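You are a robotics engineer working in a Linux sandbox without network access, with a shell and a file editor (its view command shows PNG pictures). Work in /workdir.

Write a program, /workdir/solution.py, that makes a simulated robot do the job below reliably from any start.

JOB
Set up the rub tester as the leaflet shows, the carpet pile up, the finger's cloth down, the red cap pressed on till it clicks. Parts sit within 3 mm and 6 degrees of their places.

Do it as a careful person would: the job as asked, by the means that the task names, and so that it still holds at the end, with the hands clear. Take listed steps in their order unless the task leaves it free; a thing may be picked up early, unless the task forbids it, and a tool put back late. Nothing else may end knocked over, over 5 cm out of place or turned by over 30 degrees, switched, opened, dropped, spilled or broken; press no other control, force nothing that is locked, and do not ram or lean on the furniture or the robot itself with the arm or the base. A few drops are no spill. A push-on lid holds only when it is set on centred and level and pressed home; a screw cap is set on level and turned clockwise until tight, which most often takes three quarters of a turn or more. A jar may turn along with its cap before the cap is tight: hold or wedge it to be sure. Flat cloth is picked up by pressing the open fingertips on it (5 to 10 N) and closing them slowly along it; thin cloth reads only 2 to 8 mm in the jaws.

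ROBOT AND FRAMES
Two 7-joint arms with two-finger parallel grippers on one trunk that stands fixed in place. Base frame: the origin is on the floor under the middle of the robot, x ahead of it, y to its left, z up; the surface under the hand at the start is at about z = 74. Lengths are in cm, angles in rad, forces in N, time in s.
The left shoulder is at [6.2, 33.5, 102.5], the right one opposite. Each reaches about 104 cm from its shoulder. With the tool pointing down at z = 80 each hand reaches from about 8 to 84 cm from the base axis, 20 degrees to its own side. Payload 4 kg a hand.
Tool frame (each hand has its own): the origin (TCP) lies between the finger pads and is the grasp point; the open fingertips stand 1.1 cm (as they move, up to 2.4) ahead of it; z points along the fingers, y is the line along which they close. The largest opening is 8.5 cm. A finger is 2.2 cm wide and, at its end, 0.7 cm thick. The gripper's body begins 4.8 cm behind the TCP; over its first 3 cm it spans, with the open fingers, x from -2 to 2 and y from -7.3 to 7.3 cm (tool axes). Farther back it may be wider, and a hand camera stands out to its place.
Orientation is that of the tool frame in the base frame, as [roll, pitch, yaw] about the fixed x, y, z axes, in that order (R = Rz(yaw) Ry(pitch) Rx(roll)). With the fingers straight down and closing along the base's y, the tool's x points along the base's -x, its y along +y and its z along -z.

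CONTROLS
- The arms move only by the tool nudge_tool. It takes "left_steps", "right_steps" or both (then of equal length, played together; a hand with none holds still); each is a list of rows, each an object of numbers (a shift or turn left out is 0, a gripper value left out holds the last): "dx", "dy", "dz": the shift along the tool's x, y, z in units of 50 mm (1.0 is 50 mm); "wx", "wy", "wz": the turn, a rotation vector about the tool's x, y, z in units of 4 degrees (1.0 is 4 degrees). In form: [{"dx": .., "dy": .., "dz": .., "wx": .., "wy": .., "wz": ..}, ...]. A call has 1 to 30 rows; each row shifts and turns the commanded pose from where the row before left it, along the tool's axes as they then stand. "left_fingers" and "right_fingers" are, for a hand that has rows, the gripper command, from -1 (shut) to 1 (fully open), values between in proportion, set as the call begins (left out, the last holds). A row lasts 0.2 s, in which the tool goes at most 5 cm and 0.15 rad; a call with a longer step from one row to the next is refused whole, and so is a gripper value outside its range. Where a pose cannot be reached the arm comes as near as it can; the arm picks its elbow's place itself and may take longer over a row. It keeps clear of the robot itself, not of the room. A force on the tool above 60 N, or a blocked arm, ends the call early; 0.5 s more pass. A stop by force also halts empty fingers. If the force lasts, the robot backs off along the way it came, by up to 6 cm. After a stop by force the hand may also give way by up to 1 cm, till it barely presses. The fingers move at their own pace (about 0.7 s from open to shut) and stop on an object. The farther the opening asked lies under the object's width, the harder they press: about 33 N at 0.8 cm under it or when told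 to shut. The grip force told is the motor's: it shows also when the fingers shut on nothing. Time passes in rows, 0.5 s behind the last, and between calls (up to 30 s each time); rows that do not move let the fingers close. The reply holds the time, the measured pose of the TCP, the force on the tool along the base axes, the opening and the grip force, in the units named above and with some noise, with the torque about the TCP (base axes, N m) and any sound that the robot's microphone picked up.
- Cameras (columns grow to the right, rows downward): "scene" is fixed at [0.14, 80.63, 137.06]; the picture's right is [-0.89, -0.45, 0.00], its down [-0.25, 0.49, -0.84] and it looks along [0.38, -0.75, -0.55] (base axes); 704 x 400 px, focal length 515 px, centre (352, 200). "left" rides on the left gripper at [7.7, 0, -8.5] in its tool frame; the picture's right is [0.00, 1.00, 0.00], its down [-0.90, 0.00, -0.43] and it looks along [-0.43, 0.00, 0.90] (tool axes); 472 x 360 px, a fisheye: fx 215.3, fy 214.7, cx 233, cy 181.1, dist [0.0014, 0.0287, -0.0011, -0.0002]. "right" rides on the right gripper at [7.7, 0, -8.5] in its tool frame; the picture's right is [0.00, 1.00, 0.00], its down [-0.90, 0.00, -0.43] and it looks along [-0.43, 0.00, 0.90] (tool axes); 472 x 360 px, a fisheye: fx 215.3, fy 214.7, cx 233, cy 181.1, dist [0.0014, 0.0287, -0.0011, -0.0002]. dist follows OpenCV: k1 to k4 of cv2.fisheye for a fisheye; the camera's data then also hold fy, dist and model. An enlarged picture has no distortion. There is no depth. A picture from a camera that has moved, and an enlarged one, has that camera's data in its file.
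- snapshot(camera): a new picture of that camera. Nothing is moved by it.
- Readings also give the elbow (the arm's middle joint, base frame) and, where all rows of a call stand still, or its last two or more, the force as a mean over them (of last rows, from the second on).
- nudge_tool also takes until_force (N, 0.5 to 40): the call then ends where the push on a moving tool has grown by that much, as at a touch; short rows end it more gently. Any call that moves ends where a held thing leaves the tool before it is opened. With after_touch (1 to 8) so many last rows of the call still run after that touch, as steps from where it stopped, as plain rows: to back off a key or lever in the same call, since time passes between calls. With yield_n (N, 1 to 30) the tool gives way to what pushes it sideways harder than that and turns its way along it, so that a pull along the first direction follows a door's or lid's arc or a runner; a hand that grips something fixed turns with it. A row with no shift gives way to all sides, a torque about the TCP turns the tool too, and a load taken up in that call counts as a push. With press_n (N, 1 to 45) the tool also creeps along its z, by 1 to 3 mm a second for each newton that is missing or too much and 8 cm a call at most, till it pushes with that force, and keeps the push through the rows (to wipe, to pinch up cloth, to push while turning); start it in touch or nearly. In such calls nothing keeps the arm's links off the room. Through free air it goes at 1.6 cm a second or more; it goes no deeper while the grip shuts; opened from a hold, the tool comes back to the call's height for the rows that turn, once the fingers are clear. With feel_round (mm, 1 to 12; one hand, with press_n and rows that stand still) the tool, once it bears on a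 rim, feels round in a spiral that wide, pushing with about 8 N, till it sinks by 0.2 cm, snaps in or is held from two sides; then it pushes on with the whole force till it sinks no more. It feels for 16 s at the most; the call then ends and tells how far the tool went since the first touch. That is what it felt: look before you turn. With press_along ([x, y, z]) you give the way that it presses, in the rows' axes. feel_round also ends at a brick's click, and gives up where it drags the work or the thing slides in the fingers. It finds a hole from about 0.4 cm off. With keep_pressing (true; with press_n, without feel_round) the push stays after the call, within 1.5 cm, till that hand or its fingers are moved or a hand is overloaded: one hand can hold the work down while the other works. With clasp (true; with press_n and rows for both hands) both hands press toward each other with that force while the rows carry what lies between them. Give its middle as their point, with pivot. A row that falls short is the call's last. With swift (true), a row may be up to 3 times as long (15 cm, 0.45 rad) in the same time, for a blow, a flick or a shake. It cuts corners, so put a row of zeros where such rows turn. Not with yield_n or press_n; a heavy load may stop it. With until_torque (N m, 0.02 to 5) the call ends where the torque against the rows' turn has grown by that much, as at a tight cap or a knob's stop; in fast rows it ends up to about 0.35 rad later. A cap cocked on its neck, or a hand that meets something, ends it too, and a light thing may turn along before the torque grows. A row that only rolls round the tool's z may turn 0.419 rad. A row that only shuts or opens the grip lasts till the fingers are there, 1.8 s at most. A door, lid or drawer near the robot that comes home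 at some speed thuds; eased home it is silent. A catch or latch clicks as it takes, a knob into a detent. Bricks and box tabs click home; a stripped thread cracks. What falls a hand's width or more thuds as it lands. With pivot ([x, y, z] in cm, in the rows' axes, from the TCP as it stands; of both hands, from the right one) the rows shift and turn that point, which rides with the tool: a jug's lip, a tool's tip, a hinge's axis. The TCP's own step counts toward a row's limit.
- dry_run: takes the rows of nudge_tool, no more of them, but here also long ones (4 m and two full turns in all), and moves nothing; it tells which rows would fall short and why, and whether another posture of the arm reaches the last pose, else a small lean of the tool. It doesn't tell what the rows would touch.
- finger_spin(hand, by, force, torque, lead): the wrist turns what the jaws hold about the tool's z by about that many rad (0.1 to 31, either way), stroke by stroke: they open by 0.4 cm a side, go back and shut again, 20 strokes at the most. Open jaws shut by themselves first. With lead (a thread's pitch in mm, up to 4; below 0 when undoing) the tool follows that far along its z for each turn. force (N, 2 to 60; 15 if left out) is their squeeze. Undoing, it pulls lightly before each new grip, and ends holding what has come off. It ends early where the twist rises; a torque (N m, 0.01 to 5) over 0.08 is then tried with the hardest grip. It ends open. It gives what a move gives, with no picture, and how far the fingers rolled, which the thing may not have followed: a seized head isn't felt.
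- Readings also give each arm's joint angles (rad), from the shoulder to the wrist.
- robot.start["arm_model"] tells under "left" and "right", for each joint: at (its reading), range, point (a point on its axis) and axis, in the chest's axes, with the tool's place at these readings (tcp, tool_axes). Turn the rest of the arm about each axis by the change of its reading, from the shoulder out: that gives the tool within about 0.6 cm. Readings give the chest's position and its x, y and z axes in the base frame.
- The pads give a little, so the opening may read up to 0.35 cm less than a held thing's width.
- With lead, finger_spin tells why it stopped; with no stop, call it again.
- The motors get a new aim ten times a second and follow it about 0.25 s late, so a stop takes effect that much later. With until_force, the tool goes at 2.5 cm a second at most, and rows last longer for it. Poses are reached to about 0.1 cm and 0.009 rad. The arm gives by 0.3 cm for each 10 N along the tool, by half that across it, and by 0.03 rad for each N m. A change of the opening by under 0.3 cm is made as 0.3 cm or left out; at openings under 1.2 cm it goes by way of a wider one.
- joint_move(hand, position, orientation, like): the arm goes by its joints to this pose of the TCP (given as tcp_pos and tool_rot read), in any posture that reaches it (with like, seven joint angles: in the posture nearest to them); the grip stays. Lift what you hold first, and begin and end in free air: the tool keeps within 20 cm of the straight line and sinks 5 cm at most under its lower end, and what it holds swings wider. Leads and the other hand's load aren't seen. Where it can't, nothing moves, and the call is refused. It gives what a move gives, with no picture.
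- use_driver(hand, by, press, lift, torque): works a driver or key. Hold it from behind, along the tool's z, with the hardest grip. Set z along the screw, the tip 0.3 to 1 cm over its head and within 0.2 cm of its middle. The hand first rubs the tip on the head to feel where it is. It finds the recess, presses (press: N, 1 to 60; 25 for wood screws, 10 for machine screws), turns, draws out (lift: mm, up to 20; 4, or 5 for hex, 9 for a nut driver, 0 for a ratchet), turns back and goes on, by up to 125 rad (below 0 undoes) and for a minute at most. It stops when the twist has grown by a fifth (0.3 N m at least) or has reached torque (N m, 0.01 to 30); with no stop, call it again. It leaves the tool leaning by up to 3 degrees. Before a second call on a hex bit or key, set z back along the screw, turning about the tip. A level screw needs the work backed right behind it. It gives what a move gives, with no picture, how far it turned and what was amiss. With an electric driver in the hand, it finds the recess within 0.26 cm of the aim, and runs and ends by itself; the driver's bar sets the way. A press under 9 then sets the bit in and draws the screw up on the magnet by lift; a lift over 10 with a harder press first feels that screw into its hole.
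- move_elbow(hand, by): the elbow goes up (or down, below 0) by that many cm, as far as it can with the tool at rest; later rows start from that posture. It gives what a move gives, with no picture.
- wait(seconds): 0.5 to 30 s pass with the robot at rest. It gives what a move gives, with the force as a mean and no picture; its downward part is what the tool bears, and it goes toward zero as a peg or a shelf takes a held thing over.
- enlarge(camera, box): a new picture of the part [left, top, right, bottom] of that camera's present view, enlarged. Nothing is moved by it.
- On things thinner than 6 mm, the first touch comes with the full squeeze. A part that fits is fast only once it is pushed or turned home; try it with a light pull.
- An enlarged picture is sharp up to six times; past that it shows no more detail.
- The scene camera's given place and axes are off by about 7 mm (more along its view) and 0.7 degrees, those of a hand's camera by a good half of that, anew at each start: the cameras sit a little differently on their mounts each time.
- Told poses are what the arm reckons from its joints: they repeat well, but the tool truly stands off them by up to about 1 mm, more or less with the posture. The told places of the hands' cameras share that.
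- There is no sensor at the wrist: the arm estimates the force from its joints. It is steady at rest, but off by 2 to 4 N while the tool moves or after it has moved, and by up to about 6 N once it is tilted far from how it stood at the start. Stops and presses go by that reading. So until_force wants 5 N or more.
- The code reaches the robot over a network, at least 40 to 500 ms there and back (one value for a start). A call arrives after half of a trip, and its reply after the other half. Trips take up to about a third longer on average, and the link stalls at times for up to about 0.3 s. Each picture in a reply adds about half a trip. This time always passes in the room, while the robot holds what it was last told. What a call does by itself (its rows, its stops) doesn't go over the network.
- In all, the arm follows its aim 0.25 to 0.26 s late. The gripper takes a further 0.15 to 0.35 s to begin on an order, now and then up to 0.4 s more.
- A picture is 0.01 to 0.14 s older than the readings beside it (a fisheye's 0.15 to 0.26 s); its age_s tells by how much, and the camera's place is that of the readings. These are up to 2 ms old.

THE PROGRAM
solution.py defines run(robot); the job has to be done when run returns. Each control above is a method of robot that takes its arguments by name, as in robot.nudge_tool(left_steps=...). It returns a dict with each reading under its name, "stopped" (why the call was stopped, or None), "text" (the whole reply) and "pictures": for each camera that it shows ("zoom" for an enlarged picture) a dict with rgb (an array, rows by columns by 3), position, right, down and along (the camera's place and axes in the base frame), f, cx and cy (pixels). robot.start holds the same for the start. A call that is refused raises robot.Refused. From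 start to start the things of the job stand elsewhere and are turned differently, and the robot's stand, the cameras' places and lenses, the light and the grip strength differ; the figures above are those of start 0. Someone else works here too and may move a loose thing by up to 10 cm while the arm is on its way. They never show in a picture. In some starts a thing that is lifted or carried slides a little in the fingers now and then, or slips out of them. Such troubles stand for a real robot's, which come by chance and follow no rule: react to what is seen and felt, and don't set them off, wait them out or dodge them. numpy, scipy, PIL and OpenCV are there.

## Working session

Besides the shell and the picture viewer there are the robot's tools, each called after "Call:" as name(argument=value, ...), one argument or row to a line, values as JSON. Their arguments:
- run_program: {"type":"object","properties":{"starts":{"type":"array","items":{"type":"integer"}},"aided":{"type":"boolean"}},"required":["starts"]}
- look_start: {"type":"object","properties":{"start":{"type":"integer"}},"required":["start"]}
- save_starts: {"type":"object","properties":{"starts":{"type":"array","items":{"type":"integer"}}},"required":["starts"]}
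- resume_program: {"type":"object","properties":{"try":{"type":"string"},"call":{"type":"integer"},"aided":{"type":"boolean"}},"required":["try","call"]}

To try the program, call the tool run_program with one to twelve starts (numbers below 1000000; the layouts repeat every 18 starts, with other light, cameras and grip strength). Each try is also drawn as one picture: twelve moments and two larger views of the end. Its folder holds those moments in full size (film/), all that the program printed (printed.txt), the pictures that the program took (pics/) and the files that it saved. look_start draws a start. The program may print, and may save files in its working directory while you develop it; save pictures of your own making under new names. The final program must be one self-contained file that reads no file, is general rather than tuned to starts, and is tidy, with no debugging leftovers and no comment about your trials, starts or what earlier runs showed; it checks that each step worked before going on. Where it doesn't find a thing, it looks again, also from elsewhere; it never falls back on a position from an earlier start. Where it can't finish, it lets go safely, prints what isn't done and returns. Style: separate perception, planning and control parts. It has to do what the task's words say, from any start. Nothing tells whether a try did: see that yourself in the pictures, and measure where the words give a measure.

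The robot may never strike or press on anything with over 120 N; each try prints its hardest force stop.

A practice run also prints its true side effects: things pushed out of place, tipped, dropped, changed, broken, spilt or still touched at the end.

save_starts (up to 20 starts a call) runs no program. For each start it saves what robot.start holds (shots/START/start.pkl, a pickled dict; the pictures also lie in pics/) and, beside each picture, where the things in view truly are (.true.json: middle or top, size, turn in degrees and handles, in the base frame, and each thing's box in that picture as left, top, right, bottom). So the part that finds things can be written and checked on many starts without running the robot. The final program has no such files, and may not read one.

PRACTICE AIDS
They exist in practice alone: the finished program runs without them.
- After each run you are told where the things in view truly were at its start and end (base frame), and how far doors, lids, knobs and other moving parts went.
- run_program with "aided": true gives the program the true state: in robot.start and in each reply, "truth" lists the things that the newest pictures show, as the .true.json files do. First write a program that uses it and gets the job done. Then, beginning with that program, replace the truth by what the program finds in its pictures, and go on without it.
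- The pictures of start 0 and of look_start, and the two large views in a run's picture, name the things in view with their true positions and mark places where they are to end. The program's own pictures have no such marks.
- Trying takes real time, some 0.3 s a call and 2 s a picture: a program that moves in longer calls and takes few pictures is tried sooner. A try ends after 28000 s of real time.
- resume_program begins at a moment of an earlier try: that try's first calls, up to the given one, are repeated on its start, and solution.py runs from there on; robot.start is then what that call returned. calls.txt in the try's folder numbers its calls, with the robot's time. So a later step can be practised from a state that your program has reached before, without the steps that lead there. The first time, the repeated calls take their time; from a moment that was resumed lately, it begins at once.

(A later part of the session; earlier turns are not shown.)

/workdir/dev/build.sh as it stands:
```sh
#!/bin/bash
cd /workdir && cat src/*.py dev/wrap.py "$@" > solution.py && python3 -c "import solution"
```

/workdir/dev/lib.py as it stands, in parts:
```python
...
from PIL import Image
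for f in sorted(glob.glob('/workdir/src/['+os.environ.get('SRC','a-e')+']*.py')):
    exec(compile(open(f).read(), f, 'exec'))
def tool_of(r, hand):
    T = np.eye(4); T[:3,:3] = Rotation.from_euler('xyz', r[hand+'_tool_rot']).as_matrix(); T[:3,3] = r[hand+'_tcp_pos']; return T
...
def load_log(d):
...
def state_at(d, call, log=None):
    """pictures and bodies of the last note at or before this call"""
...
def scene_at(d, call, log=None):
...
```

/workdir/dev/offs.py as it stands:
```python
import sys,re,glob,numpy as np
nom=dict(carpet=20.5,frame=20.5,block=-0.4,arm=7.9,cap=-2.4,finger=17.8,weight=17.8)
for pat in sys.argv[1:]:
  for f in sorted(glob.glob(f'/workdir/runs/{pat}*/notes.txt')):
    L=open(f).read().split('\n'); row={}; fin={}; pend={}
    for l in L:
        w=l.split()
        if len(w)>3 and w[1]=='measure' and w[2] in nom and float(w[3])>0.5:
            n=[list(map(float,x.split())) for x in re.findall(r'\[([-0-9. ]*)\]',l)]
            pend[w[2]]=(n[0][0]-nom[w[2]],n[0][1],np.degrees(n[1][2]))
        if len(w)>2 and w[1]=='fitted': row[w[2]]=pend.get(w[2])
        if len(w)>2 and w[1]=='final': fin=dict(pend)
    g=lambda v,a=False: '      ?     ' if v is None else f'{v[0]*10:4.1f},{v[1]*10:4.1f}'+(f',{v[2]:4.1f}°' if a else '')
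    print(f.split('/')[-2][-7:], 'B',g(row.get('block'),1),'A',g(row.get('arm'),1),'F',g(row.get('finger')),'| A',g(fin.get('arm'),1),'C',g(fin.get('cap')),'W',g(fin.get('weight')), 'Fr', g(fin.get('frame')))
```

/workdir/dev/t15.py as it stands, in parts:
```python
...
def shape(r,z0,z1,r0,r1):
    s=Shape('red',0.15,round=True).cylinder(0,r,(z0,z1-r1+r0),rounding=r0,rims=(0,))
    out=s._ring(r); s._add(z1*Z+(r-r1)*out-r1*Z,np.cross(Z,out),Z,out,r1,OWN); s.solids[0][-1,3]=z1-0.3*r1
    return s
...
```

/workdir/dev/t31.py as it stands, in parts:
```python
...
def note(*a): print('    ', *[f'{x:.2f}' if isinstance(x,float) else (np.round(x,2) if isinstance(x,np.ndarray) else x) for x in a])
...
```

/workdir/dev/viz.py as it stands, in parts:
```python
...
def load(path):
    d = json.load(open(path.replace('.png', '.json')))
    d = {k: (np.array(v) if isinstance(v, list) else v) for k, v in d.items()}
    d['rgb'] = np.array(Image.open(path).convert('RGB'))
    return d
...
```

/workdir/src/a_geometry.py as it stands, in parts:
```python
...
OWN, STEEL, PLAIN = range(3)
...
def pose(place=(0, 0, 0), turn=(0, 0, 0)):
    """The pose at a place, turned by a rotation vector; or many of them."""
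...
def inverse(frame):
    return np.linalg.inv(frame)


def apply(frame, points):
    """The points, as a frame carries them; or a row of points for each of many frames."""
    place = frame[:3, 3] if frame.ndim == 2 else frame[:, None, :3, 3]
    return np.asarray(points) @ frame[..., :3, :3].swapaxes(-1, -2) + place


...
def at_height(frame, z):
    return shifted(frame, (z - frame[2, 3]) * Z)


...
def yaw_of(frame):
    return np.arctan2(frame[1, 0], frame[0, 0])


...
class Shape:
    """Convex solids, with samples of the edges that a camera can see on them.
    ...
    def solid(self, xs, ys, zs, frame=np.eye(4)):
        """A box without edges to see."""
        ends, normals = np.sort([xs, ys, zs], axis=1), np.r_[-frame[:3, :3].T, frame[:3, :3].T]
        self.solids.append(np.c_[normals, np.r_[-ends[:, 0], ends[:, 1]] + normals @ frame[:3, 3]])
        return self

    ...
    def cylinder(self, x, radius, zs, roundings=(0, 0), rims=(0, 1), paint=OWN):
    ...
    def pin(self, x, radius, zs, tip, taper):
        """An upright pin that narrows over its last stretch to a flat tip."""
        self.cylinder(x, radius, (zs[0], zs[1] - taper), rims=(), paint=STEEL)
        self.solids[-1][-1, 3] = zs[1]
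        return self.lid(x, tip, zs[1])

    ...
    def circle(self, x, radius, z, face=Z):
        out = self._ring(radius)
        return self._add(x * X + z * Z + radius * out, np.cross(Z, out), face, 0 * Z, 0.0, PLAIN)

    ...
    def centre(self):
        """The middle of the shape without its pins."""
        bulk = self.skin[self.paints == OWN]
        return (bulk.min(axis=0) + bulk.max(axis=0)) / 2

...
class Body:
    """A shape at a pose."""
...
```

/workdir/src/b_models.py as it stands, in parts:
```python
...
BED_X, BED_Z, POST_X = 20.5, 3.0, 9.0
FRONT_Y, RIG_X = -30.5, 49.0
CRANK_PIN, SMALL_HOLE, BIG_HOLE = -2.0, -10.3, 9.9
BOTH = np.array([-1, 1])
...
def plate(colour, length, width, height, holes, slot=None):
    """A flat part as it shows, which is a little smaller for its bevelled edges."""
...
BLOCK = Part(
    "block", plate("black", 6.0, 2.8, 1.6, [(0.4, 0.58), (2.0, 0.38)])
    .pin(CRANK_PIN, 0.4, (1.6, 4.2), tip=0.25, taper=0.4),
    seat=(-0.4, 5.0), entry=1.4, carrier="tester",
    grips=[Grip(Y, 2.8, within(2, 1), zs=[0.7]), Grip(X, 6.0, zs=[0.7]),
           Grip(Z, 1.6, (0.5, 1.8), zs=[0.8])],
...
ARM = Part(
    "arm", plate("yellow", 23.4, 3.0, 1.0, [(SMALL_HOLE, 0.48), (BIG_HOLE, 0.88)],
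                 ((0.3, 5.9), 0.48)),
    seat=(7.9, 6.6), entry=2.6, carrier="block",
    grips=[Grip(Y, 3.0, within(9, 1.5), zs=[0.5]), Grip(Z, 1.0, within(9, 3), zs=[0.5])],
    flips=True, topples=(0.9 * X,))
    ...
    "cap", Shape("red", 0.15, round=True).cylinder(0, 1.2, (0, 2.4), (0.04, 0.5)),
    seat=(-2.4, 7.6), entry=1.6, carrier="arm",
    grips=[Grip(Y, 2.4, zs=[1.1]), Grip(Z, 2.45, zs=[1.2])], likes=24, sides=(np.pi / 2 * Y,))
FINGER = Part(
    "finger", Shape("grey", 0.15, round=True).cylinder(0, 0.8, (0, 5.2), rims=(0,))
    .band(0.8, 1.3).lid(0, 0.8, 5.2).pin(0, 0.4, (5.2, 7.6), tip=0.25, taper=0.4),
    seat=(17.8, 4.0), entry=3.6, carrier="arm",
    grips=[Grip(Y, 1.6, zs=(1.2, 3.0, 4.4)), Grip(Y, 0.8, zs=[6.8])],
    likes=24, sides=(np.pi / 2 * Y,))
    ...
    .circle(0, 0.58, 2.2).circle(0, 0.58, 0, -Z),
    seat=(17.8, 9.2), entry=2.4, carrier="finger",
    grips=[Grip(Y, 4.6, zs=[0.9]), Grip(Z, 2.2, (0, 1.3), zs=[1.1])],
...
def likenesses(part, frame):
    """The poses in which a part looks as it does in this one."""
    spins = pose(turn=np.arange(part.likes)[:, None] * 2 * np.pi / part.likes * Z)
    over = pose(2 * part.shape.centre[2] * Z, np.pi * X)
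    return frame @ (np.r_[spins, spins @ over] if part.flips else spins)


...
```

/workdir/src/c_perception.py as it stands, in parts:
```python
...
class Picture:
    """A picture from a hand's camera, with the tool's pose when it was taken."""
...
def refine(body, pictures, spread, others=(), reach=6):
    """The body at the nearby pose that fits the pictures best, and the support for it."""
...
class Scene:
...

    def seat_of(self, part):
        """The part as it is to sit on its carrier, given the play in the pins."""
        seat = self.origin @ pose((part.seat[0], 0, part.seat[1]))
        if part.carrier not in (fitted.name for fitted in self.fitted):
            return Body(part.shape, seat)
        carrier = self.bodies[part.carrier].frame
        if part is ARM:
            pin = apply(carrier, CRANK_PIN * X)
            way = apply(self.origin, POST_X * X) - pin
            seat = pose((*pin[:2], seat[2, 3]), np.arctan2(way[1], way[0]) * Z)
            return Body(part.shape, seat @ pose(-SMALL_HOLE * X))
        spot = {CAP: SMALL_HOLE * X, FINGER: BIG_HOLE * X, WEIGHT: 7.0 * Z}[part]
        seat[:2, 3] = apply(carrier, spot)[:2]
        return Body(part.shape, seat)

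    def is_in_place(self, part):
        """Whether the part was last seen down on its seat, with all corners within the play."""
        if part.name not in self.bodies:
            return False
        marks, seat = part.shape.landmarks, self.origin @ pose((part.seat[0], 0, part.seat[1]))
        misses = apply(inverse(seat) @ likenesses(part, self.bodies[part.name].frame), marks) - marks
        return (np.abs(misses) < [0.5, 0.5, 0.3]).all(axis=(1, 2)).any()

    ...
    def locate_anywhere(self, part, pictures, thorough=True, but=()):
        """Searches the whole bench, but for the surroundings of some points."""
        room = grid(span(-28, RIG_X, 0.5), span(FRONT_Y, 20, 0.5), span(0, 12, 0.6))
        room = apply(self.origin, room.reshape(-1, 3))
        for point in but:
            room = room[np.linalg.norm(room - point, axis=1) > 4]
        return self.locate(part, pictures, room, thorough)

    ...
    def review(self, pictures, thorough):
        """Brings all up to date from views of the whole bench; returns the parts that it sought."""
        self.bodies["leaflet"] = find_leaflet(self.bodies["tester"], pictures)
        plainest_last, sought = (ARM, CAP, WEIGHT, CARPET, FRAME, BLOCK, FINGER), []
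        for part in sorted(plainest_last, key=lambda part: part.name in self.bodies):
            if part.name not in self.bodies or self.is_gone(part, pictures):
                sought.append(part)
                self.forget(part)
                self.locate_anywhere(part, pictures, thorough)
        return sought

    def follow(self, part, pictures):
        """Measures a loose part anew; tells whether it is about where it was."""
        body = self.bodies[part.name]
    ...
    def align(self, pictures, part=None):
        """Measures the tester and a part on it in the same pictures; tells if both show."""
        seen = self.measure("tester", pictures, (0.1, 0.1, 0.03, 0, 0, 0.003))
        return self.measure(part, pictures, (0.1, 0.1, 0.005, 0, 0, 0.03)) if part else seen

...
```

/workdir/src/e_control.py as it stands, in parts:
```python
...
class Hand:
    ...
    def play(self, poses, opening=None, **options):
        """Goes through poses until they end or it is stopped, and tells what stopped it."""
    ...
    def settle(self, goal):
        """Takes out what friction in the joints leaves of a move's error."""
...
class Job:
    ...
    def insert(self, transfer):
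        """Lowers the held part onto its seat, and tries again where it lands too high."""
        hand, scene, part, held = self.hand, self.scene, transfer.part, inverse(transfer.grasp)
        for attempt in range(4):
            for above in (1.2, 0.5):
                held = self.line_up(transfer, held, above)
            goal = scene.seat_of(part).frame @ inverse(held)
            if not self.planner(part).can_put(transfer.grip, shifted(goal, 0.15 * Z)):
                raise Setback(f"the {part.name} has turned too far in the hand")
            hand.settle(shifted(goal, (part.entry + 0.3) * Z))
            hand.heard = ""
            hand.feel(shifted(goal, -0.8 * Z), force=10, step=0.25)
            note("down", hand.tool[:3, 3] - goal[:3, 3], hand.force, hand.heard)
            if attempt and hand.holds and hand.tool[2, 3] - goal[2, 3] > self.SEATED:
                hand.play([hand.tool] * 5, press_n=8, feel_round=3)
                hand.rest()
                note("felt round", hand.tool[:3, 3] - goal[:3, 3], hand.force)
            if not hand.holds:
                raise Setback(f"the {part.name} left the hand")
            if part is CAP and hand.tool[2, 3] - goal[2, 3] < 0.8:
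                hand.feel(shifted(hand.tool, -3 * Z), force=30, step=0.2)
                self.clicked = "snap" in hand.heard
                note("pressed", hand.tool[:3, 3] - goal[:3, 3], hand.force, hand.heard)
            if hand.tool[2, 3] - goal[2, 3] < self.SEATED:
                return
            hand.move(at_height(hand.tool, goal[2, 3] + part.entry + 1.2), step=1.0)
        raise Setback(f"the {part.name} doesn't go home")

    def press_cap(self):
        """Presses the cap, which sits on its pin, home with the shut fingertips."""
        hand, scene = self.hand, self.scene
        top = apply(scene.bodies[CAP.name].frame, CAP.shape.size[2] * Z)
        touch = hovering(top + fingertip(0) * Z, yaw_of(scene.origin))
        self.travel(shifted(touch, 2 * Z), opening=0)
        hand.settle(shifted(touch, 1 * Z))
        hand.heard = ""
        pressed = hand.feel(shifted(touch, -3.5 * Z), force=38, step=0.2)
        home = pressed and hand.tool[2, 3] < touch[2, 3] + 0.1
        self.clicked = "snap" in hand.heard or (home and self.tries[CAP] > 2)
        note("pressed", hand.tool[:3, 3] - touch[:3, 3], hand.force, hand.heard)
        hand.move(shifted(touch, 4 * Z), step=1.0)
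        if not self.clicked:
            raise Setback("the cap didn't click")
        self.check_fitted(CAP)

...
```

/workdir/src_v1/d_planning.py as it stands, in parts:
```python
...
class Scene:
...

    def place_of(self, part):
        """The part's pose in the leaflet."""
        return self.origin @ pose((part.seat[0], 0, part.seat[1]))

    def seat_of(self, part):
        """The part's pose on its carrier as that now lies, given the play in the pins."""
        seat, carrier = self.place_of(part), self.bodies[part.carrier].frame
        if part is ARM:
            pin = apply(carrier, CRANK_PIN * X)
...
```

View /workdir/runs/021_start59/film.png

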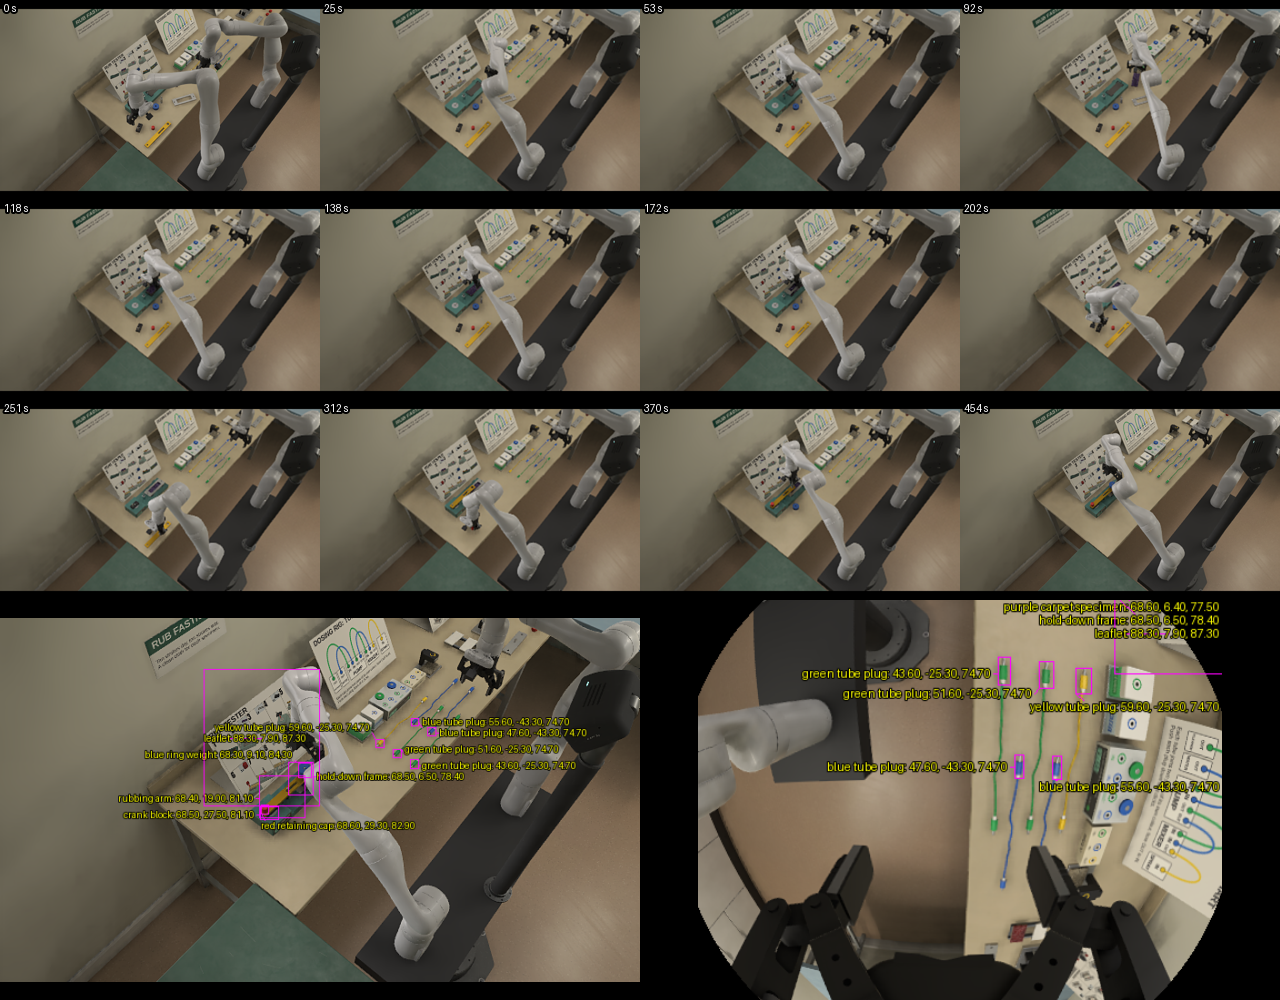

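```bash
cd /workdir && grep -h "pressed" runs/018*/notes.txt runs/021*/notes.txt | cut -c1-70 | head -16; cat > dev/ed.py <<'EOF'
def sub(path, old, new):
    s = open(path).read(); assert s.count(old) == 1, (path, old, s.count(old)); open(path, 'w').write(s.replace(old, new))
A, B, C, D, E = ['/workdir/src/' + n + '.py' for n in ('a_geometry', 'b_models', 'c_perception', 'd_planning', 'e_control')]
EOF
python3 - <<'EOF'
exec(open('/workdir/dev/ed.py').read())
sub(C, '''    def seat_of(self, part):
        """The part as it is to sit on its carrier, given the play in the pins."""
        seat = self.origin @ pose((part.seat[0], 0, part.seat[1]))
''', '''    def place_of(self, part):
        """The pose that the leaflet gives a part."""
        return self.origin @ pose((part.seat[0], 0, part.seat[1]))

    def seat_of(self, part):
        """The part as it goes onto its carrier, given the play in the pins."""
        seat = self.place_of(part)
''')
sub(C, '''        marks, seat = part.shape.landmarks, self.origin @ pose((part.seat[0], 0, part.seat[1]))
        misses = apply(inverse(seat) @ likenesses(part, self.bodies[part.name].frame), marks) - marks
''', '''        frames = inverse(self.place_of(part)) @ likenesses(part, self.bodies[part.name].frame)
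        misses = apply(frames, part.shape.landmarks) - part.shape.landmarks
''')
sub(E, '''            if hand.tool[2, 3] - goal[2, 3] < self.SEATED:
                return
''', '''            if hand.tool[2, 3] - goal[2, 3] < self.SEATED:
                return self.centre(part, held)
''')
sub(E, '''    def press_cap(self):''', '''    def centre(self, part, held):
        """Brings a seated part, and what it is pinned to, to the middle of their play."""
        goal = self.scene.place_of(part) @ inverse(held)
        self.hand.settle(at_height(goal, self.hand.tool[2, 3] + 0.05))
        note("centred", self.hand.tool[:3, 3] - goal[:3, 3], self.hand.force)

    def press_cap(self):''')
EOF
dev/build.sh
```

```text
#527 pressed [-0.03 -0.02 -0.50] [-1.70 0.40 20.40]    snap 
#275 pressed [0.08 -0.10 -0.36] [-4.60 0.40 23.50]    snap 
#282 pressed [0.14 -0.06 -0.12] [-5.60 -2.40 24.60]     snap   
#280 pressed [0.08 -0.05 -0.24] [-7.30 -1.10 22.30]    snap  
#281 pressed [0.04 -0.09 -0.27] [-6.90 -1.10 20.40]    snap  
#272 pressed [0.15 -0.11 -0.14] [-7.20 -2.60 30.20]    snap   
#351 pressed [0.13 -0.12 -0.13] [-6.90 2.30 30.90]    snap 
#307 pressed [0.04 -0.10 -0.41] [-6.70 -2.70 24.10]    snap 
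#262 pressed [0.08 -0.02 -0.58] [2.30 -3.10 0.90]    snap 
#273 pressed [0.05 -0.03 -0.66] [0.10 -3.40 3.20]    snap 
#340 pressed [0.02 -0.04 -0.68] [-2.20 0.30 3.00]    snap 
#272 pressed [0.04 -0.09 -0.53] [2.90 -3.20 0.40]     snap 
#286 pressed [-0.01 -0.09 -0.54] [2.10 -1.50 2.40]    snap 
#266 pressed [0.01 -0.00 -0.51] [0.20 -2.30 3.40]    snap 
#400 pressed [0.06 -0.08 -0.56] [-1.10 1.10 2.90]    snap 
#284 pressed [0.09 -0.08 -0.54] [2.40 -2.70 2.30]      snap 
```

Call:
run_program(
  starts=[51,54,59,62],
)

```text
start 51: the program ran to its end; ended at 827 s after 578 calls; force stops 0; side effects: none; picture: runs/022_start51/film.png
truly, at the start (base frame, cm): purple carpet specimen middle [50.2, 1.5, 74.5], turned -121.0 degrees; hold-down frame middle [55.3, -14.2, 74.4], turned 29.0 degrees; crank block middle [56.7, 37.7, 76.1], turned -89.0 degrees; rubbing arm middle [39.9, 23.6, 74.5], turned 80.0 degrees; rubbing finger middle [54.5, 17.8, 77.8], turned -71.0 degrees; blue ring weight middle [49.3, 15.4, 75.1], turned -102.0 degrees; red retaining cap middle [55.7, 29.3, 75.2], turned 133.0 degrees; green tube plug middle [38.6, -25.3, 74.7], turned 179.0 degrees; green tube plug middle [46.6, -25.3, 74.7], turned 179.0 degrees; yellow tube plug middle [54.6, -25.3, 74.7], turned 179.0 degrees
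truly, at the end (base frame, cm): purple carpet specimen middle [63.5, 6.5, 77.5], turned -90.0 degrees; hold-down frame middle [63.6, 6.5, 78.4], turned 90.0 degrees; crank block middle [63.4, 27.5, 81.1], turned -90.0 degrees; rubbing arm middle [63.4, 19.1, 81.1], turned -90.0 degrees; rubbing finger middle [63.5, 9.2, 81.8], turned -53.0 degrees; blue ring weight middle [63.5, 9.2, 84.3], turned -107.0 degrees; red retaining cap middle [63.4, 29.3, 82.9], turned -134.0 degrees; leaflet middle [88.0, 23.0, 87.3], turned -83.0 degrees; blue tube plug middle [42.6, -43.3, 74.7], turned 179.0 degrees; green tube plug middle [38.6, -25.3, 74.7], turned 179.0 degrees; blue tube plug middle [50.6, -43.3, 74.7], turned 179.0 degrees; green tube plug middle [46.6, -25.3, 74.7], turned 179.0 degrees; yellow tube plug middle [54.6, -25.3, 74.7], turned 179.0 degrees

start 54: the program ran to its end; ended at 678 s after 500 calls; force stops 0; side effects: none; picture: runs/022_start54/film.png
truly, at the start (base frame, cm): purple carpet specimen middle [47.1, -12.5, 74.5], turned 145.0 degrees; hold-down frame middle [29.8, -2.0, 74.4], turned -82.0 degrees; crank block middle [39.1, 34.4, 76.1], turned -95.0 degrees; rubbing arm middle [30.5, 26.4, 74.5], turned -91.0 degrees; rubbing finger middle [44.4, 9.4, 77.8], turned -80.0 degrees; blue ring weight middle [45.0, 39.7, 75.1], turned -85.0 degrees; red retaining cap middle [25.7, 19.0, 75.2], turned 162.0 degrees; green tube plug middle [36.6, -25.3, 74.7], turned 179.0 degrees; yellow tube plug middle [44.6, -25.3, 74.7], turned 179.0 degrees; green tube plug middle [28.6, -25.3, 74.7], turned 179.0 degrees; leaflet middle [72.3, 10.2, 87.3], turned -94.0 degrees
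truly, at the end (base frame, cm): purple carpet specimen middle [53.4, 6.5, 77.5], turned -90.0 degrees; hold-down frame middle [53.6, 6.4, 78.4], turned -90.0 degrees; crank block middle [53.5, 27.5, 81.1], turned -90.0 degrees; rubbing arm middle [53.5, 19.0, 81.1], turned -90.0 degrees; rubbing finger middle [53.4, 9.2, 81.8], turned -79.0 degrees; blue ring weight middle [53.5, 9.2, 84.3], turned -117.0 degrees; red retaining cap middle [53.5, 29.3, 82.9], turned 165.0 degrees; leaflet middle [72.3, 10.2, 87.3], turned -94.0 degrees; blue tube plug middle [32.6, -43.3, 74.7], turned 179.0 degrees; blue tube plug middle [40.6, -43.3, 74.7], turned 179.0 degrees; green tube plug middle [36.6, -25.3, 74.7], turned 179.0 degrees; green tube plug middle [28.6, -25.3, 74.7], turned 179.0 degrees; yellow tube plug middle [44.6, -25.3, 74.7], turned 179.0 degrees

start 59: the program ran to its end; ended at 487 s after 433 calls; force stops 0; side effects: none; picture: runs/022_start59/film.png
truly, at the start (base frame, cm): purple carpet specimen middle [63.2, -11.8, 74.5], turned -60.0 degrees; hold-down frame middle [47.3, -1.3, 74.4], turned -121.0 degrees; crank block middle [56.3, 36.5, 76.1], turned -68.0 degrees; rubbing arm middle [43.7, 31.9, 74.5], turned -91.0 degrees; rubbing finger middle [58.2, 11.0, 77.8], turned -77.0 degrees; blue ring weight middle [58.6, 16.9, 75.1], turned -100.0 degrees; red retaining cap middle [49.1, 30.8, 75.2], turned 139.0 degrees; green tube plug middle [43.6, -25.3, 74.7], turned 179.0 degrees
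truly, at the end (base frame, cm): purple carpet specimen middle [68.5, 6.4, 77.5], turned -90.0 degrees; hold-down frame middle [68.5, 6.5, 78.4], turned -90.0 degrees; crank block middle [68.4, 27.5, 81.1], turned -90.0 degrees; rubbing arm middle [68.5, 19.1, 81.1], turned -90.0 degrees; rubbing finger middle [68.5, 9.2, 81.8], turned -74.0 degrees; blue ring weight middle [68.5, 9.3, 84.3], turned -45.0 degrees; red retaining cap middle [68.4, 29.3, 82.9], turned 132.0 degrees; leaflet middle [88.3, 7.9, 87.3], turned -90.0 degrees; blue tube plug middle [47.6, -43.3, 74.7], turned 179.0 degrees; green tube plug middle [43.6, -25.3, 74.7], turned 179.0 degrees; green tube plug middle [51.6, -25.3, 74.7], turned 179.0 degrees; blue tube plug middle [55.6, -43.3, 74.7], turned 179.0 degrees; yellow tube plug middle [59.6, -25.3, 74.7], turned 179.0 degrees

start 62: the program ran to its end; ended at 619 s after 476 calls; force stops 0; side effects: none; picture: runs/022_start62/film.png
truly, at the start (base frame, cm): purple carpet specimen middle [47.7, -1.4, 74.5], turned -114.0 degrees; hold-down frame middle [36.6, 0.1, 74.4], turned -80.0 degrees; crank block middle [52.4, 39.2, 76.1], turned -26.0 degrees; rubbing arm middle [35.8, 29.1, 74.5], turned 93.0 degrees; rubbing finger middle [45.2, 28.8, 77.8], turned -125.0 degrees; blue ring weight middle [50.2, 16.0, 75.1], turned -134.0 degrees; red retaining cap middle [44.1, 15.0, 75.2], turned -172.0 degrees; green tube plug middle [41.6, -25.3, 74.7], turned 179.0 degrees; green tube plug middle [33.6, -25.3, 74.7], turned 179.0 degrees; yellow tube plug middle [49.6, -25.3, 74.7], turned 179.0 degrees
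truly, at the end (base frame, cm): purple carpet specimen middle [58.6, 6.4, 77.5], turned -90.0 degrees; hold-down frame middle [58.5, 6.4, 78.4], turned -90.0 degrees; crank block middle [58.5, 27.5, 81.1], turned -90.0 degrees; rubbing arm middle [58.5, 19.0, 81.1], turned -90.0 degrees; rubbing finger middle [58.5, 9.2, 81.8], turned -148.0 degrees; blue ring weight middle [58.5, 9.2, 84.3], turned -54.0 degrees; red retaining cap middle [58.5, 29.3, 82.9], turned -133.0 degrees; leaflet middle [79.7, 4.3, 87.3], turned -109.0 degrees; blue tube plug middle [37.6, -43.3, 74.7], turned 179.0 degrees; blue tube plug middle [45.6, -43.3, 74.7], turned 179.0 degrees; green tube plug middle [33.6, -25.3, 74.7], turned 179.0 degrees; green tube plug middle [41.6, -25.3, 74.7], turned 179.0 degrees; yellow tube plug middle [49.6, -25.3, 74.7], turned 179.0 degrees
```

```bash
cd /workdir && python3 dev/offs.py 022; python3 dev/sum2.py 022; grep -hE "centred|pressed|down " runs/022_start59/notes.txt runs/022_start54/notes.txt | cut -c1-80
```

```text
start51 B -0.2, 0.5,-0.2° A  0.8, 0.4, 0.2° F  0.7, 0.1 | A  0.8,-0.0, 0.0° C  1.1,-0.4 W -0.1, 0.0 Fr  0.4, 0.6
start54 B  0.3,-0.1, 0.1° A  0.9, 0.2, 0.1° F  0.7,-0.9 | A  1.0, 0.4,-0.4° C  1.4,-0.1 W  0.4,-0.5 Fr  0.9, 0.5
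start59 B  0.5, 0.3, 0.3° A  0.8, 0.7,-0.1° F  0.7,-0.2 | A  0.7, 0.6,-0.3° C  1.6,-0.7 W -0.5,-0.1 Fr  0.4,-0.2
start62 B  0.2,-0.3, 0.1° A  0.9, 0.2, 0.1° F  0.6, 0.3 | A  0.8, 0.9,-0.3° C  1.6,-0.3 W  0.3,-0.4 Fr  0.9,-0.3
== 022_start51 #260>cap seat g0 l15/15 
  #336!SLIP fin@(11,-9,1.8)^(0.1,0.9,0.4) #380>fin REST t0 g0 l5/60 untwist fin@(2,-13,2.6) 
  #483!SLIP wei@(13,-11,1.1) 
  END #578 cpu 97.42
== 022_start54 #215>arm seat g0 l15/15 
  #238!SLIP arm@(2,-20,0.5) #329>cap seat g0 l15/15 
  END #500 cpu 81.48
== 022_start59 
  END #433 cpu 41.59
== 022_start62 #108!frame isn't where it was seen fra@(36,-17,0.5) 
  END #476 cpu 75.30
#91 down [-0.053 0.042 0.021] [-1.10 0.00 -1.80]    
#98 centred [-0.00 -0.03 0.08] [0.40 -0.40 -2.70]
#140 down [-0.015 -0.032 0.015] [0.20 -0.50 -5.10]   
#140 centred [-0.015 -0.032 0.015] [0.20 -0.50 -5.10]
#188 down [0.06 0.05 0.21] [0.20 -0.60 0.50]   
#195 centred [-0.01 0.03 0.26] [0.10 3.00 -1.10]
#249 down [0.036 -0.003 0.021] [0.20 -0.90 -2.20]   
#256 centred [0.04 -0.02 0.07] [-0.20 -2.50 -3.30]
#303 down [-0.01 -0.04 0.14] [0.00 -2.50 -2.00]   
#305 pressed [0.03 -0.06 -0.48] [2.20 -0.90 0.40]    snap 
#312 centred [-0.05 -0.12 -0.48] [3.00 -7.00 -4.50]
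#365 down [-0.02 -0.09 0.09] [1.90 -0.20 -3.00]    
#370 centred [-0.03 0.01 0.10] [0.40 -2.80 -2.60]
#408 down [0.06 -0.07 0.07] [1.10 0.00 -5.50]   
#412 centred [0.01 0.01 0.13] [0.80 0.40 -6.20]
#92 down [0.06 -0.00 0.06] [-1.00 0.50 1.80]   
#95 centred [-0.03 0.01 0.10] [0.20 0.10 1.70]
#146 down [0.018 0.036 0.047] [-1.10 0.20 -1.90]   
#153 centred [0.07 -0.02 0.08] [-0.30 0.10 -3.70]
#200 down [0.03 0.07 0.22] [-0.70 2.00 2.60]   
#207 centred [0.00 0.08 0.25] [-0.80 7.10 -0.80]
#311 down [-0.00 -0.05 0.23] [-0.20 0.80 1.80]   
#320 centred [0.02 0.03 0.35] [-0.90 -2.60 -0.40]
#368 down [0.03 -0.04 0.13] [-1.10 -1.50 0.30]   
#370 pressed [0.06 -0.09 -0.25] [-1.70 -1.40 -0.10]    snap 
#377 centred [-0.01 -0.11 -0.26] [-1.00 -7.90 -3.30]
#421 down [-0.07 -0.02 0.11] [-1.40 1.10 1.10]   
#429 centred [-0.09 -0.02 0.16] [-0.80 0.60 -1.80]
#474 down [-0.002 0.023 0.058] [-0.20 -0.10 -2.80]    
#481 centred [-0.04 -0.10 0.14] [-1.30 0.00 -3.40]
```

```bash
cd /workdir && python3 - <<'EOF'
import glob,re,collections
D=collections.defaultdict(list)
for f in sorted(glob.glob('runs/01[6-9]*/notes.txt')+glob.glob('runs/02*/notes.txt')):
    part=None
    for l in open(f):
        w=l.split()
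        if len(w)>2 and w[1]=='plan': part=w[2]
        if len(w)>2 and w[1]=='down':
            n=[list(map(float,x.split())) for x in re.findall(r'\[([-0-9. ]*)\]',l)]; D[part].append(n[0][2])
import numpy as np
for k,v in D.items(): print(k,len(v),np.round(np.percentile(v,[0,10,50,90]),2),np.round(sorted(v)[-8:],2))
EOF
grep -E "^#(6[2-7][0-9]) " runs/020_start50/notes.txt | cut -c1-150 | grep -v "   follow"
```

```text
carpet 38 [-0.01  0.    0.06  0.37] [0.13 0.14 0.18 0.36 0.39 0.4  0.52 0.55]
frame 34 [-0.02 -0.01  0.03  0.06] [0.05 0.05 0.06 0.06 0.06 0.07 0.08 0.87]
block 32 [-0.02  0.    0.15  0.22] [0.21 0.22 0.22 0.22 0.22 0.23 1.5  1.51]
arm 33 [-0.02  0.02  0.07  0.26] [0.19 0.2  0.23 0.23 0.27 0.34 0.53 0.55]
cap 29 [0.06 0.09 0.12 0.15] [0.14 0.14 0.14 0.14 0.15 0.15 0.16 0.17]
finger 27 [0.03 0.06 0.09 0.11] [0.1  0.1  0.11 0.11 0.11 0.11 0.12 0.3 ]
weight 24 [-0.02 -0.    0.02  0.05] [0.02 0.02 0.02 0.04 0.05 0.06 0.06 0.07]
#626 held arm 0.98 83/74 [-0.029 0.016 -0.033] [0.000 0.000 -0.001]
#626   measure tester 0.91 [-0.024 0.005 0.002] [0.000 0.000 0.000]
#626   measure block 0.00 [-0.47 0.05 5.03] [0.000 0.000 0.001]
#631 held arm 0.98 82/74 [0.006 -0.002 0.008] [0.000 0.001 -0.000]
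#631   measure tester 0.85 [-0.014 -0.030 -0.001] [0.000 0.000 0.000]
#631   measure block 0.00 [-0.47 0.05 5.03] [0.000 0.000 0.001]
#642 down [-0.04 0.07 0.55] [-0.60 1.20 2.40]    
#647 held arm 0.91 73/71 [0.45 -0.01 -0.10] [-0.00 0.22 -0.00]
#647   measure tester 0.93 [0.044 0.035 0.000] [0.000 0.000 -0.001]
#647   measure block 0.00 [-0.47 0.05 5.03] [0.000 0.000 0.001]
#651 held arm 0.91 80/82 [-0.019 0.005 0.007] [0.000 -0.000 0.000]
#651   measure tester 1.00 [-0.036 0.007 -0.000] [0.000 0.000 -0.001]
#651   measure block 0.00 [-0.47 0.05 5.03] [0.000 0.000 0.001]
#661 down [0.02 -0.01 0.53] [-1.50 2.60 2.80]   
#662 TEXT the left tool went since the first touch: [0.01, -0.82, -0.23]
#663 felt round [0.05 -0.82 0.28] [-2.10 0.70 7.70]
#671   measure tester 0.86 [0.010 0.003 0.016] [0.000 0.000 -0.001]
#671   measure arm 0.48 [7.73 0.11 6.58] [0.000 0.000 -0.033]
#671 SETBACK the arm doesn't sit in its place [63.57 25.28 88.79]
```

```bash
cd /workdir && cat > dev/t32.py <<'EOF'
exec(open('/workdir/dev/lib.py').read())
import re
for run in sys.argv[1:]:
  for d in sorted(glob.glob(f'/workdir/runs/{run}*')):
    log=None
    for f in pickle.load(open(d+'/fits.pkl','rb')):
        if f['what'].startswith('locate') and len(f['pics'])==12 and f['call']>150:
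            log=log or load_log(d)
            pics,b=state_at(d,f['call'],log)
            if len(pics)!=12: continue
            sc,_,pics=scene_at(d,f['call'],log); out=[]
            for p in (BLOCK,ARM,FINGER):
                if p in sc.fitted:
                    g=lambda: (inverse(sc.place_of(p))@sc.bodies[p.name].frame)
                    a=g(); ok=sc.align(pics,p.name); c=g()
                    out.append(f'{p.name[:3]} {ok} {a[0,3]*10:.1f},{a[1,3]*10:.1f},{np.degrees(yaw_of(a)):.1f} -> {c[0,3]*10:.1f},{c[1,3]*10:.1f},{np.degrees(yaw_of(c)):.1f}')
            if out: print(d[-11:],f['call'],' | '.join(out))
EOF
python3 dev/t32.py 020_start50 020_start55 021 022 2>&1 | uniq | head -40
```

```text
020_start50 568 blo True -0.7,0.5,0.1 -> 0.3,-0.3,-0.0
020_start50 701 blo True -0.7,0.5,0.1 -> -0.0,0.7,-0.9
020_start50 831 blo True -0.7,0.5,0.1 -> 1.1,0.6,-0.6 | arm True 1.1,0.7,-0.3 -> 0.7,1.1,-0.4
020_start50 989 blo True -0.7,0.5,0.1 -> 0.2,0.4,-0.9 | arm True 0.6,0.9,-0.3 -> 1.0,0.8,-0.7 | fin True 0.7,-0.3,0.0 -> 0.9,-0.5,-0.0
020_start50 1052 blo False -0.7,0.5,0.1 -> -0.7,0.5,0.1 | arm True 0.6,0.9,-0.3 -> 1.4,1.4,-1.2 | fin True 0.4,-0.4,0.0 -> 1.0,-0.5,0.0
020_start50 1148 blo True -0.7,0.5,0.1 -> 0.2,0.8,-1.2 | arm True 1.3,1.0,-1.3 -> 1.4,0.9,-1.2 | fin True 1.1,-0.5,-0.0 -> 0.4,-0.3,-0.0
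020_start50 1198 blo True -0.7,0.5,0.1 -> 0.1,0.9,-1.2 | arm True 1.5,1.3,-1.4 -> 1.4,1.0,-1.2 | fin True 1.1,-0.5,-0.0 -> 0.4,-0.3,-0.0
020_start50 1289 blo True -0.7,0.5,0.1 -> 0.1,0.7,-1.4 | arm True 1.7,0.9,-1.2 -> 1.6,0.9,-1.1 | fin True 1.1,-0.5,-0.0 -> 1.0,-0.2,-0.0
020_start50 1328 blo True -0.7,0.5,0.1 -> 0.1,0.7,-1.3 | arm True 1.7,0.9,-1.2 -> 1.7,1.0,-1.1 | fin True 1.1,-0.5,-0.0 -> 1.0,-0.2,-0.0
020_start50 1373 blo True -0.7,0.5,0.1 -> 0.2,0.6,-1.3 | arm True 1.7,0.9,-1.2 -> 1.5,1.0,-1.1 | fin True 1.1,-0.5,-0.0 -> 0.9,-0.0,0.0
020_start50 1416 blo True -0.7,0.5,0.1 -> 0.1,0.7,-1.4 | arm True 1.7,0.9,-1.2 -> 1.5,0.9,-1.2 | fin True 1.1,-0.5,-0.0 -> 0.9,-0.3,0.0
020_start50 1458 blo True -0.7,0.5,0.1 -> 0.1,0.9,-1.3 | arm True 1.7,0.9,-1.2 -> 1.8,1.0,-1.2 | fin True 1.1,-0.5,-0.0 -> 1.3,-0.4,-0.0
020_start55 455 blo True 0.1,0.6,-0.1 -> 1.4,0.2,-0.5
020_start55 567 blo True 0.1,0.6,-0.1 -> 1.3,0.1,0.8 | arm True 0.6,-0.5,-0.5 -> 0.9,-0.7,-0.6
020_start55 778 blo False 0.1,0.6,-0.1 -> 0.1,0.6,-0.1 | arm True 0.3,-0.0,-0.4 -> 0.7,-0.4,-0.9
020_start55 965 blo True 0.1,0.6,-0.1 -> 0.2,0.5,0.2 | arm True 0.9,-0.3,-0.8 -> 0.8,-0.4,-0.6 | fin True 0.9,-2.2,-0.0 -> 1.0,-2.7,-0.0
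021_start56 327 blo True 0.0,-0.0,-0.2 -> -0.7,-0.3,-0.4 | arm True 0.7,0.2,0.1 -> 0.7,-0.7,-0.2
021_start58 396 blo True 0.4,0.5,0.3 -> 0.1,0.3,0.4 | arm True 0.8,-0.1,-0.0 -> 0.8,-0.6,-0.2
022_start51 369 blo True -0.2,0.5,-0.2 -> -0.7,-0.5,-0.0 | arm True 0.2,0.3,0.2 -> 0.8,-0.8,0.1
022_start51 515 blo True -0.2,0.5,-0.2 -> -0.6,-0.4,-0.1 | arm True 1.1,-0.5,0.0 -> 0.7,-0.8,0.2 | fin True 0.7,0.1,0.0 -> 0.2,0.3,0.1
022_start54 271 blo True 0.3,-0.1,0.1 -> 0.8,-0.0,-0.0
```

```bash
cd /workdir && cat > dev/t33.py <<'EOF'
exec(open('/workdir/dev/lib.py').read())
BODY = plate("black", 6.0, 2.8, 1.6, [(0.4, 0.58), (2.0, 0.38)])
def only(f):
    s = Shape("grey", 0.08); f(s); 
    if not s.solids: s.solid((99,100),(0,1),(0,1))
    s.paints[:] = OWN
    return s
feats = dict(pin=only(lambda s: s.pin(CRANK_PIN, 0.4, (1.6, 4.2), tip=0.25, taper=0.4)), h1=only(lambda s: s.circle(0.4,0.58,1.6)), h2=only(lambda s: s.circle(2.0,0.38,1.6)))
OUT = plate("black", 6.0, 2.8, 1.6, [])
af = dict(small=only(lambda s: s.circle(SMALL_HOLE,0.48,1.0)), big=only(lambda s: s.circle(BIG_HOLE,0.88,1.0)))
AOUT = plate("yellow", 23.4, 3.0, 1.0, [])
for d in sorted(glob.glob('/workdir/runs/022*')+glob.glob('/workdir/runs/021_start5[79]')):
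    log=load_log(d)
    for f in pickle.load(open(d+'/fits.pkl','rb')):
        for what,name,out,fe in (('follow block','block',OUT,feats),('fitted block','block',OUT,feats),('follow arm','arm',AOUT,af)):
            if f['what']==what:
                pics,b=state_at(d,f['call'],log)
                base,sup=refine(Body(out,b[name].frame),pics,[.1,.1,.02,0,0,.02])
                eye=apply(inverse(base.frame),pics[0].eye); row=[]
                for k,sh in fe.items():
                    r,s=refine(Body(sh,base.frame),pics,[.2,.2,0,0,0,0],reach=6)
                    o=(inverse(base.frame)@r.frame)[:2,3]*10; row.append(f'{k} {o[0]:4.1f},{o[1]:4.1f} ({s:.1f})')
                print(d[-7:],what,np.round(eye).astype(int),f'{sup:.2f}',' '.join(row))
EOF
python3 dev/t33.py | sort -k2,3 -s
```

```text
start57 fitted block [-8  0 18] 1.00 pin  2.3,-0.0 (1.0) h1  0.3,-0.2 (0.7) h2 -0.1, 0.1 (0.9)
start59 fitted block [-7  0 18] 1.00 pin  2.1, 0.0 (0.9) h1  0.1, 0.0 (0.7) h2  0.1,-0.1 (1.0)
start51 fitted block [-8  0 18] 1.00 pin  2.0,-0.1 (1.0) h1 -0.1,-0.2 (0.5) h2 -0.1,-0.1 (0.9)
start54 fitted block [-8  0 19] 1.00 pin  2.1, 0.0 (1.0) h1  0.0, 0.0 (0.6) h2  0.1, 0.1 (1.0)
start59 fitted block [-7  0 18] 1.00 pin  1.9, 0.0 (0.9) h1 -0.0, 0.1 (0.7) h2 -0.0, 0.1 (1.0)
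start62 fitted block [-8  0 18] 1.00 pin  2.1, 0.0 (0.9) h1 -0.1, 0.1 (0.7) h2 -0.1, 0.1 (1.0)
start57 follow arm [-3  0 22] 1.00 small -0.0,-0.1 (1.0) big -0.3, 0.2 (1.0)
start57 follow arm [-3  0 16] 1.00 small  0.3,-0.1 (1.0) big  0.2, 0.1 (1.0)
start59 follow arm [-7  0 19] 1.00 small -0.2,-0.0 (1.0) big -0.8, 0.2 (1.0)
start59 follow arm [-7  0 13] 1.00 small -0.0,-0.0 (0.9) big -0.3, 0.1 (1.0)
start51 follow arm [-8  0 20] 1.00 small  0.0, 0.0 (1.0) big -0.8,-0.3 (1.0)
start51 follow arm [-8  0 14] 1.00 small -0.1,-0.1 (1.0) big -0.4,-0.5 (1.0)
start54 follow arm [-5  0 23] 1.00 small -0.2,-0.1 (1.0) big -0.4, 0.2 (1.0)
start54 follow arm [-5  0 17] 1.00 small -0.1,-0.1 (1.0) big  0.0, 0.0 (0.0)
start54 follow arm [-8  0 21] 1.00 small -0.3,-0.0 (1.0) big -0.1, 0.2 (1.0)
start54 follow arm [-8  0 15] 1.00 small -0.1,-0.0 (0.9) big -0.2, 0.2 (1.0)
start59 follow arm [-8  0 19] 1.00 small -0.2, 0.0 (1.0) big -0.7, 0.2 (1.0)
start59 follow arm [-8  0 13] 1.00 small -0.1, 0.0 (0.8) big -0.5, 0.1 (1.0)
start62 follow arm [-7  0 20] 1.00 small -0.1, 0.1 (1.0) big -0.3,-0.2 (1.0)
start62 follow arm [-7  0 14] 1.00 small  0.0,-0.1 (1.0) big -0.2,-0.4 (1.0)
start57 follow block [-7  0 20] 1.00 pin  2.1, 0.1 (1.0) h1  0.1, 0.3 (1.0) h2  0.2, 0.3 (1.0)
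start57 follow block [-7  0 16] 1.00 pin  2.1, 0.2 (0.9) h1  0.1, 0.4 (1.0) h2  0.1, 0.4 (1.0)
start59 follow block [-7  0 19] 1.00 pin  2.2, 0.1 (1.0) h1 -0.1, 0.3 (1.0) h2  0.0, 0.2 (1.0)
start59 follow block [-7  0 15] 1.00 pin  2.2, 0.1 (1.0) h1  0.1, 0.2 (1.0) h2  0.1, 0.1 (1.0)
start51 follow block [-8  0 20] 1.00 pin  2.0,-0.0 (0.9) h1 -0.1, 0.2 (1.0) h2  0.1, 0.1 (1.0)
start51 follow block [-8  0 16] 1.00 pin  1.0,-0.0 (0.8) h1  0.1,-0.1 (1.0) h2  0.1,-0.2 (1.0)
start54 follow block [-8  0 21] 1.00 pin  2.0, 0.0 (0.9) h1  0.2,-0.1 (1.0) h2  0.1, 0.0 (1.0)
start54 follow block [-8  0 17] 1.00 pin  2.1,-0.0 (1.0) h1  0.1,-0.0 (1.0) h2  0.2,-0.2 (1.0)
start59 follow block [-7  0 19] 1.00 pin  2.1, 0.1 (1.0) h1 -0.0, 0.3 (1.0) h2  0.1, 0.1 (1.0)
start59 follow block [-7  0 15] 1.00 pin  2.2, 0.1 (1.0) h1  0.2, 0.3 (1.0) h2  0.2, 0.2 (1.0)
start62 follow block [-7  0 20] 1.00 pin  2.1, 0.2 (1.0) h1  0.1, 0.4 (1.0) h2  0.2, 0.3 (1.0)
start62 follow block [-7  0 16] 1.00 pin  2.1, 0.2 (1.0) h1  0.1, 0.0 (1.0) h2  0.1,-0.0 (1.0)
```

```bash
cd /workdir && cat > dev/t34.py <<'EOF'
exec(open('/workdir/dev/lib.py').read())
import collections
def only(f):
    s = Shape("grey", 0.06); f(s); 
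    if not s.solids: s.solid((99,100),(0,1),(0,1))
    s.paints[:] = OWN
    return s
T = dict(spindle=only(lambda s: s.pin(0, 0.5, (5, 6.4), tip=0.35, taper=0.3)), key=only(lambda s: s.pin(1.6, 0.3, (5, 6.2), tip=0.2, taper=0.3)),
  disc=only(lambda s: s.circle(0,2.3,5.02)), post=only(lambda s: s.pin(POST_X, 0.4, (6.6, 8.8), tip=0.25, taper=0.4)), shoulder=only(lambda s: s.cylinder(POST_X, 0.9, (BED_Z, 6.6), (0, 0.05), rims=(1,))),
  pin1=only(lambda s: s.pin(BED_X - 7.5, 0.3, (BED_Z, 5.8), tip=0.15, taper=0.4)), pin2=only(lambda s: s.pin(BED_X + 7.5, 0.3, (BED_Z, 5.8), tip=0.15, taper=0.4)))
F = dict(h1=only(lambda s: s.circle(-7.5,0.38,0.9)), h2=only(lambda s: s.circle(7.5,0.38,0.9)))
R = collections.defaultdict(list)
for d in sorted(glob.glob('/workdir/runs/022*')+glob.glob('/workdir/runs/021_start5[79]')):
    log=load_log(d); fits=pickle.load(open(d+'/fits.pkl','rb'))
    pics,b=state_at(d,fits[0]['call'],log); cam=pics[0].camera
    # calibration views: the two looks at the tester
    idx=[i for i,(n,k,r) in enumerate(log) if n=='enlarge'][12:16]; views=[]
    for i in idx:
        if i>fits[0]['call']: continue
        last=[r for n,k,r in log[:i] if 'left_tcp_pos' in r][-1]
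        views.append(Picture(log[i][2]['pictures']['zoom'],cam,tool_of(last,'left'),last['left_opening']))
    base,sup=refine(b['tester'],views,[.1,.1,.1,0,0,.003])
    for k,sh in T.items():
        r,s=refine(Body(sh,base.frame),views,[.2,.2,.2,0,0,0],reach=6); R[k].append(np.r_[(inverse(base.frame)@r.frame)[:3,3]*10,s])
    for f in fits:
        if f['what']=='follow frame':
            pics,b=state_at(d,f['call'],log)
            for k,sh in F.items():
                r,s=refine(Body(sh,b['frame'].frame),pics,[.2,.2,0,0,0,0],reach=6)
                if s>.5: R['frame '+k].append(np.r_[(inverse(b['frame'].frame)@r.frame)[:3,3]*10,s])
for k,v in R.items(): print(k,len(v),np.round(np.median(v,0),2),np.round(np.std(v,0),2))
EOF
python3 dev/t34.py
```

```text
spindle 6 [-0.14 -0.02 -0.23  0.94] [0.12 0.02 0.24 0.04]
key 6 [-0.16 -0.02 -0.46  0.97] [0.09 0.03 0.19 0.05]
disc 6 [-0.1   0.   -0.14  1.  ] [0.05 0.01 0.17 0.  ]
post 6 [ 0.12 -0.04  0.33  0.92] [0.26 0.04 0.32 0.02]
shoulder 6 [-0.09  0.15 -0.5   0.91] [0.08 0.04 0.11 0.03]
pin1 6 [-0.04 -0.03  0.06  0.97] [0.04 0.03 0.06 0.01]
pin2 6 [-0.07  0.04 -0.12  0.99] [0.19 0.05 0.13 0.01]
frame h1 13 [0.09 0.08 0.   1.  ] [0.28 0.34 0.   0.  ]
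frame h2 13 [0.18 0.04 0.   1.  ] [0.38 0.3  0.   0.  ]
```

```bash
cd /workdir && python3 - <<'EOF'
exec(open('/workdir/dev/ed.py').read())
sub(B, "CRANK_PIN, SMALL_HOLE, BIG_HOLE = -2.0, -10.3, 9.9", "CRANK_PIN, SMALL_HOLE, BIG_HOLE = -1.8, -10.3, 9.9")
sub(B, "seat=(7.9, 6.6)", "seat=(8.1, 6.6)")
sub(B, "seat=(-2.4, 7.6)", "seat=(-2.2, 7.6)")
sub(B, "seat=(17.8, 4.0)", "seat=(18.0, 4.0)")
sub(B, "seat=(17.8, 9.2)", "seat=(18.0, 9.2)")
sub(C, '''                self.locate_anywhere(part, pictures, thorough)
        return sought
''', '''                self.locate_anywhere(part, pictures, thorough)
            elif part in self.fitted and part in (BLOCK, FINGER):
                self.align(pictures, part.name)
        return sought
''')
EOF
sed -i 's/arm=7.9,cap=-2.4,finger=17.8,weight=17.8/arm=8.1,cap=-2.2,finger=18.0,weight=18.0/' dev/offs.py; dev/build.sh
```

```text
(no output)
```

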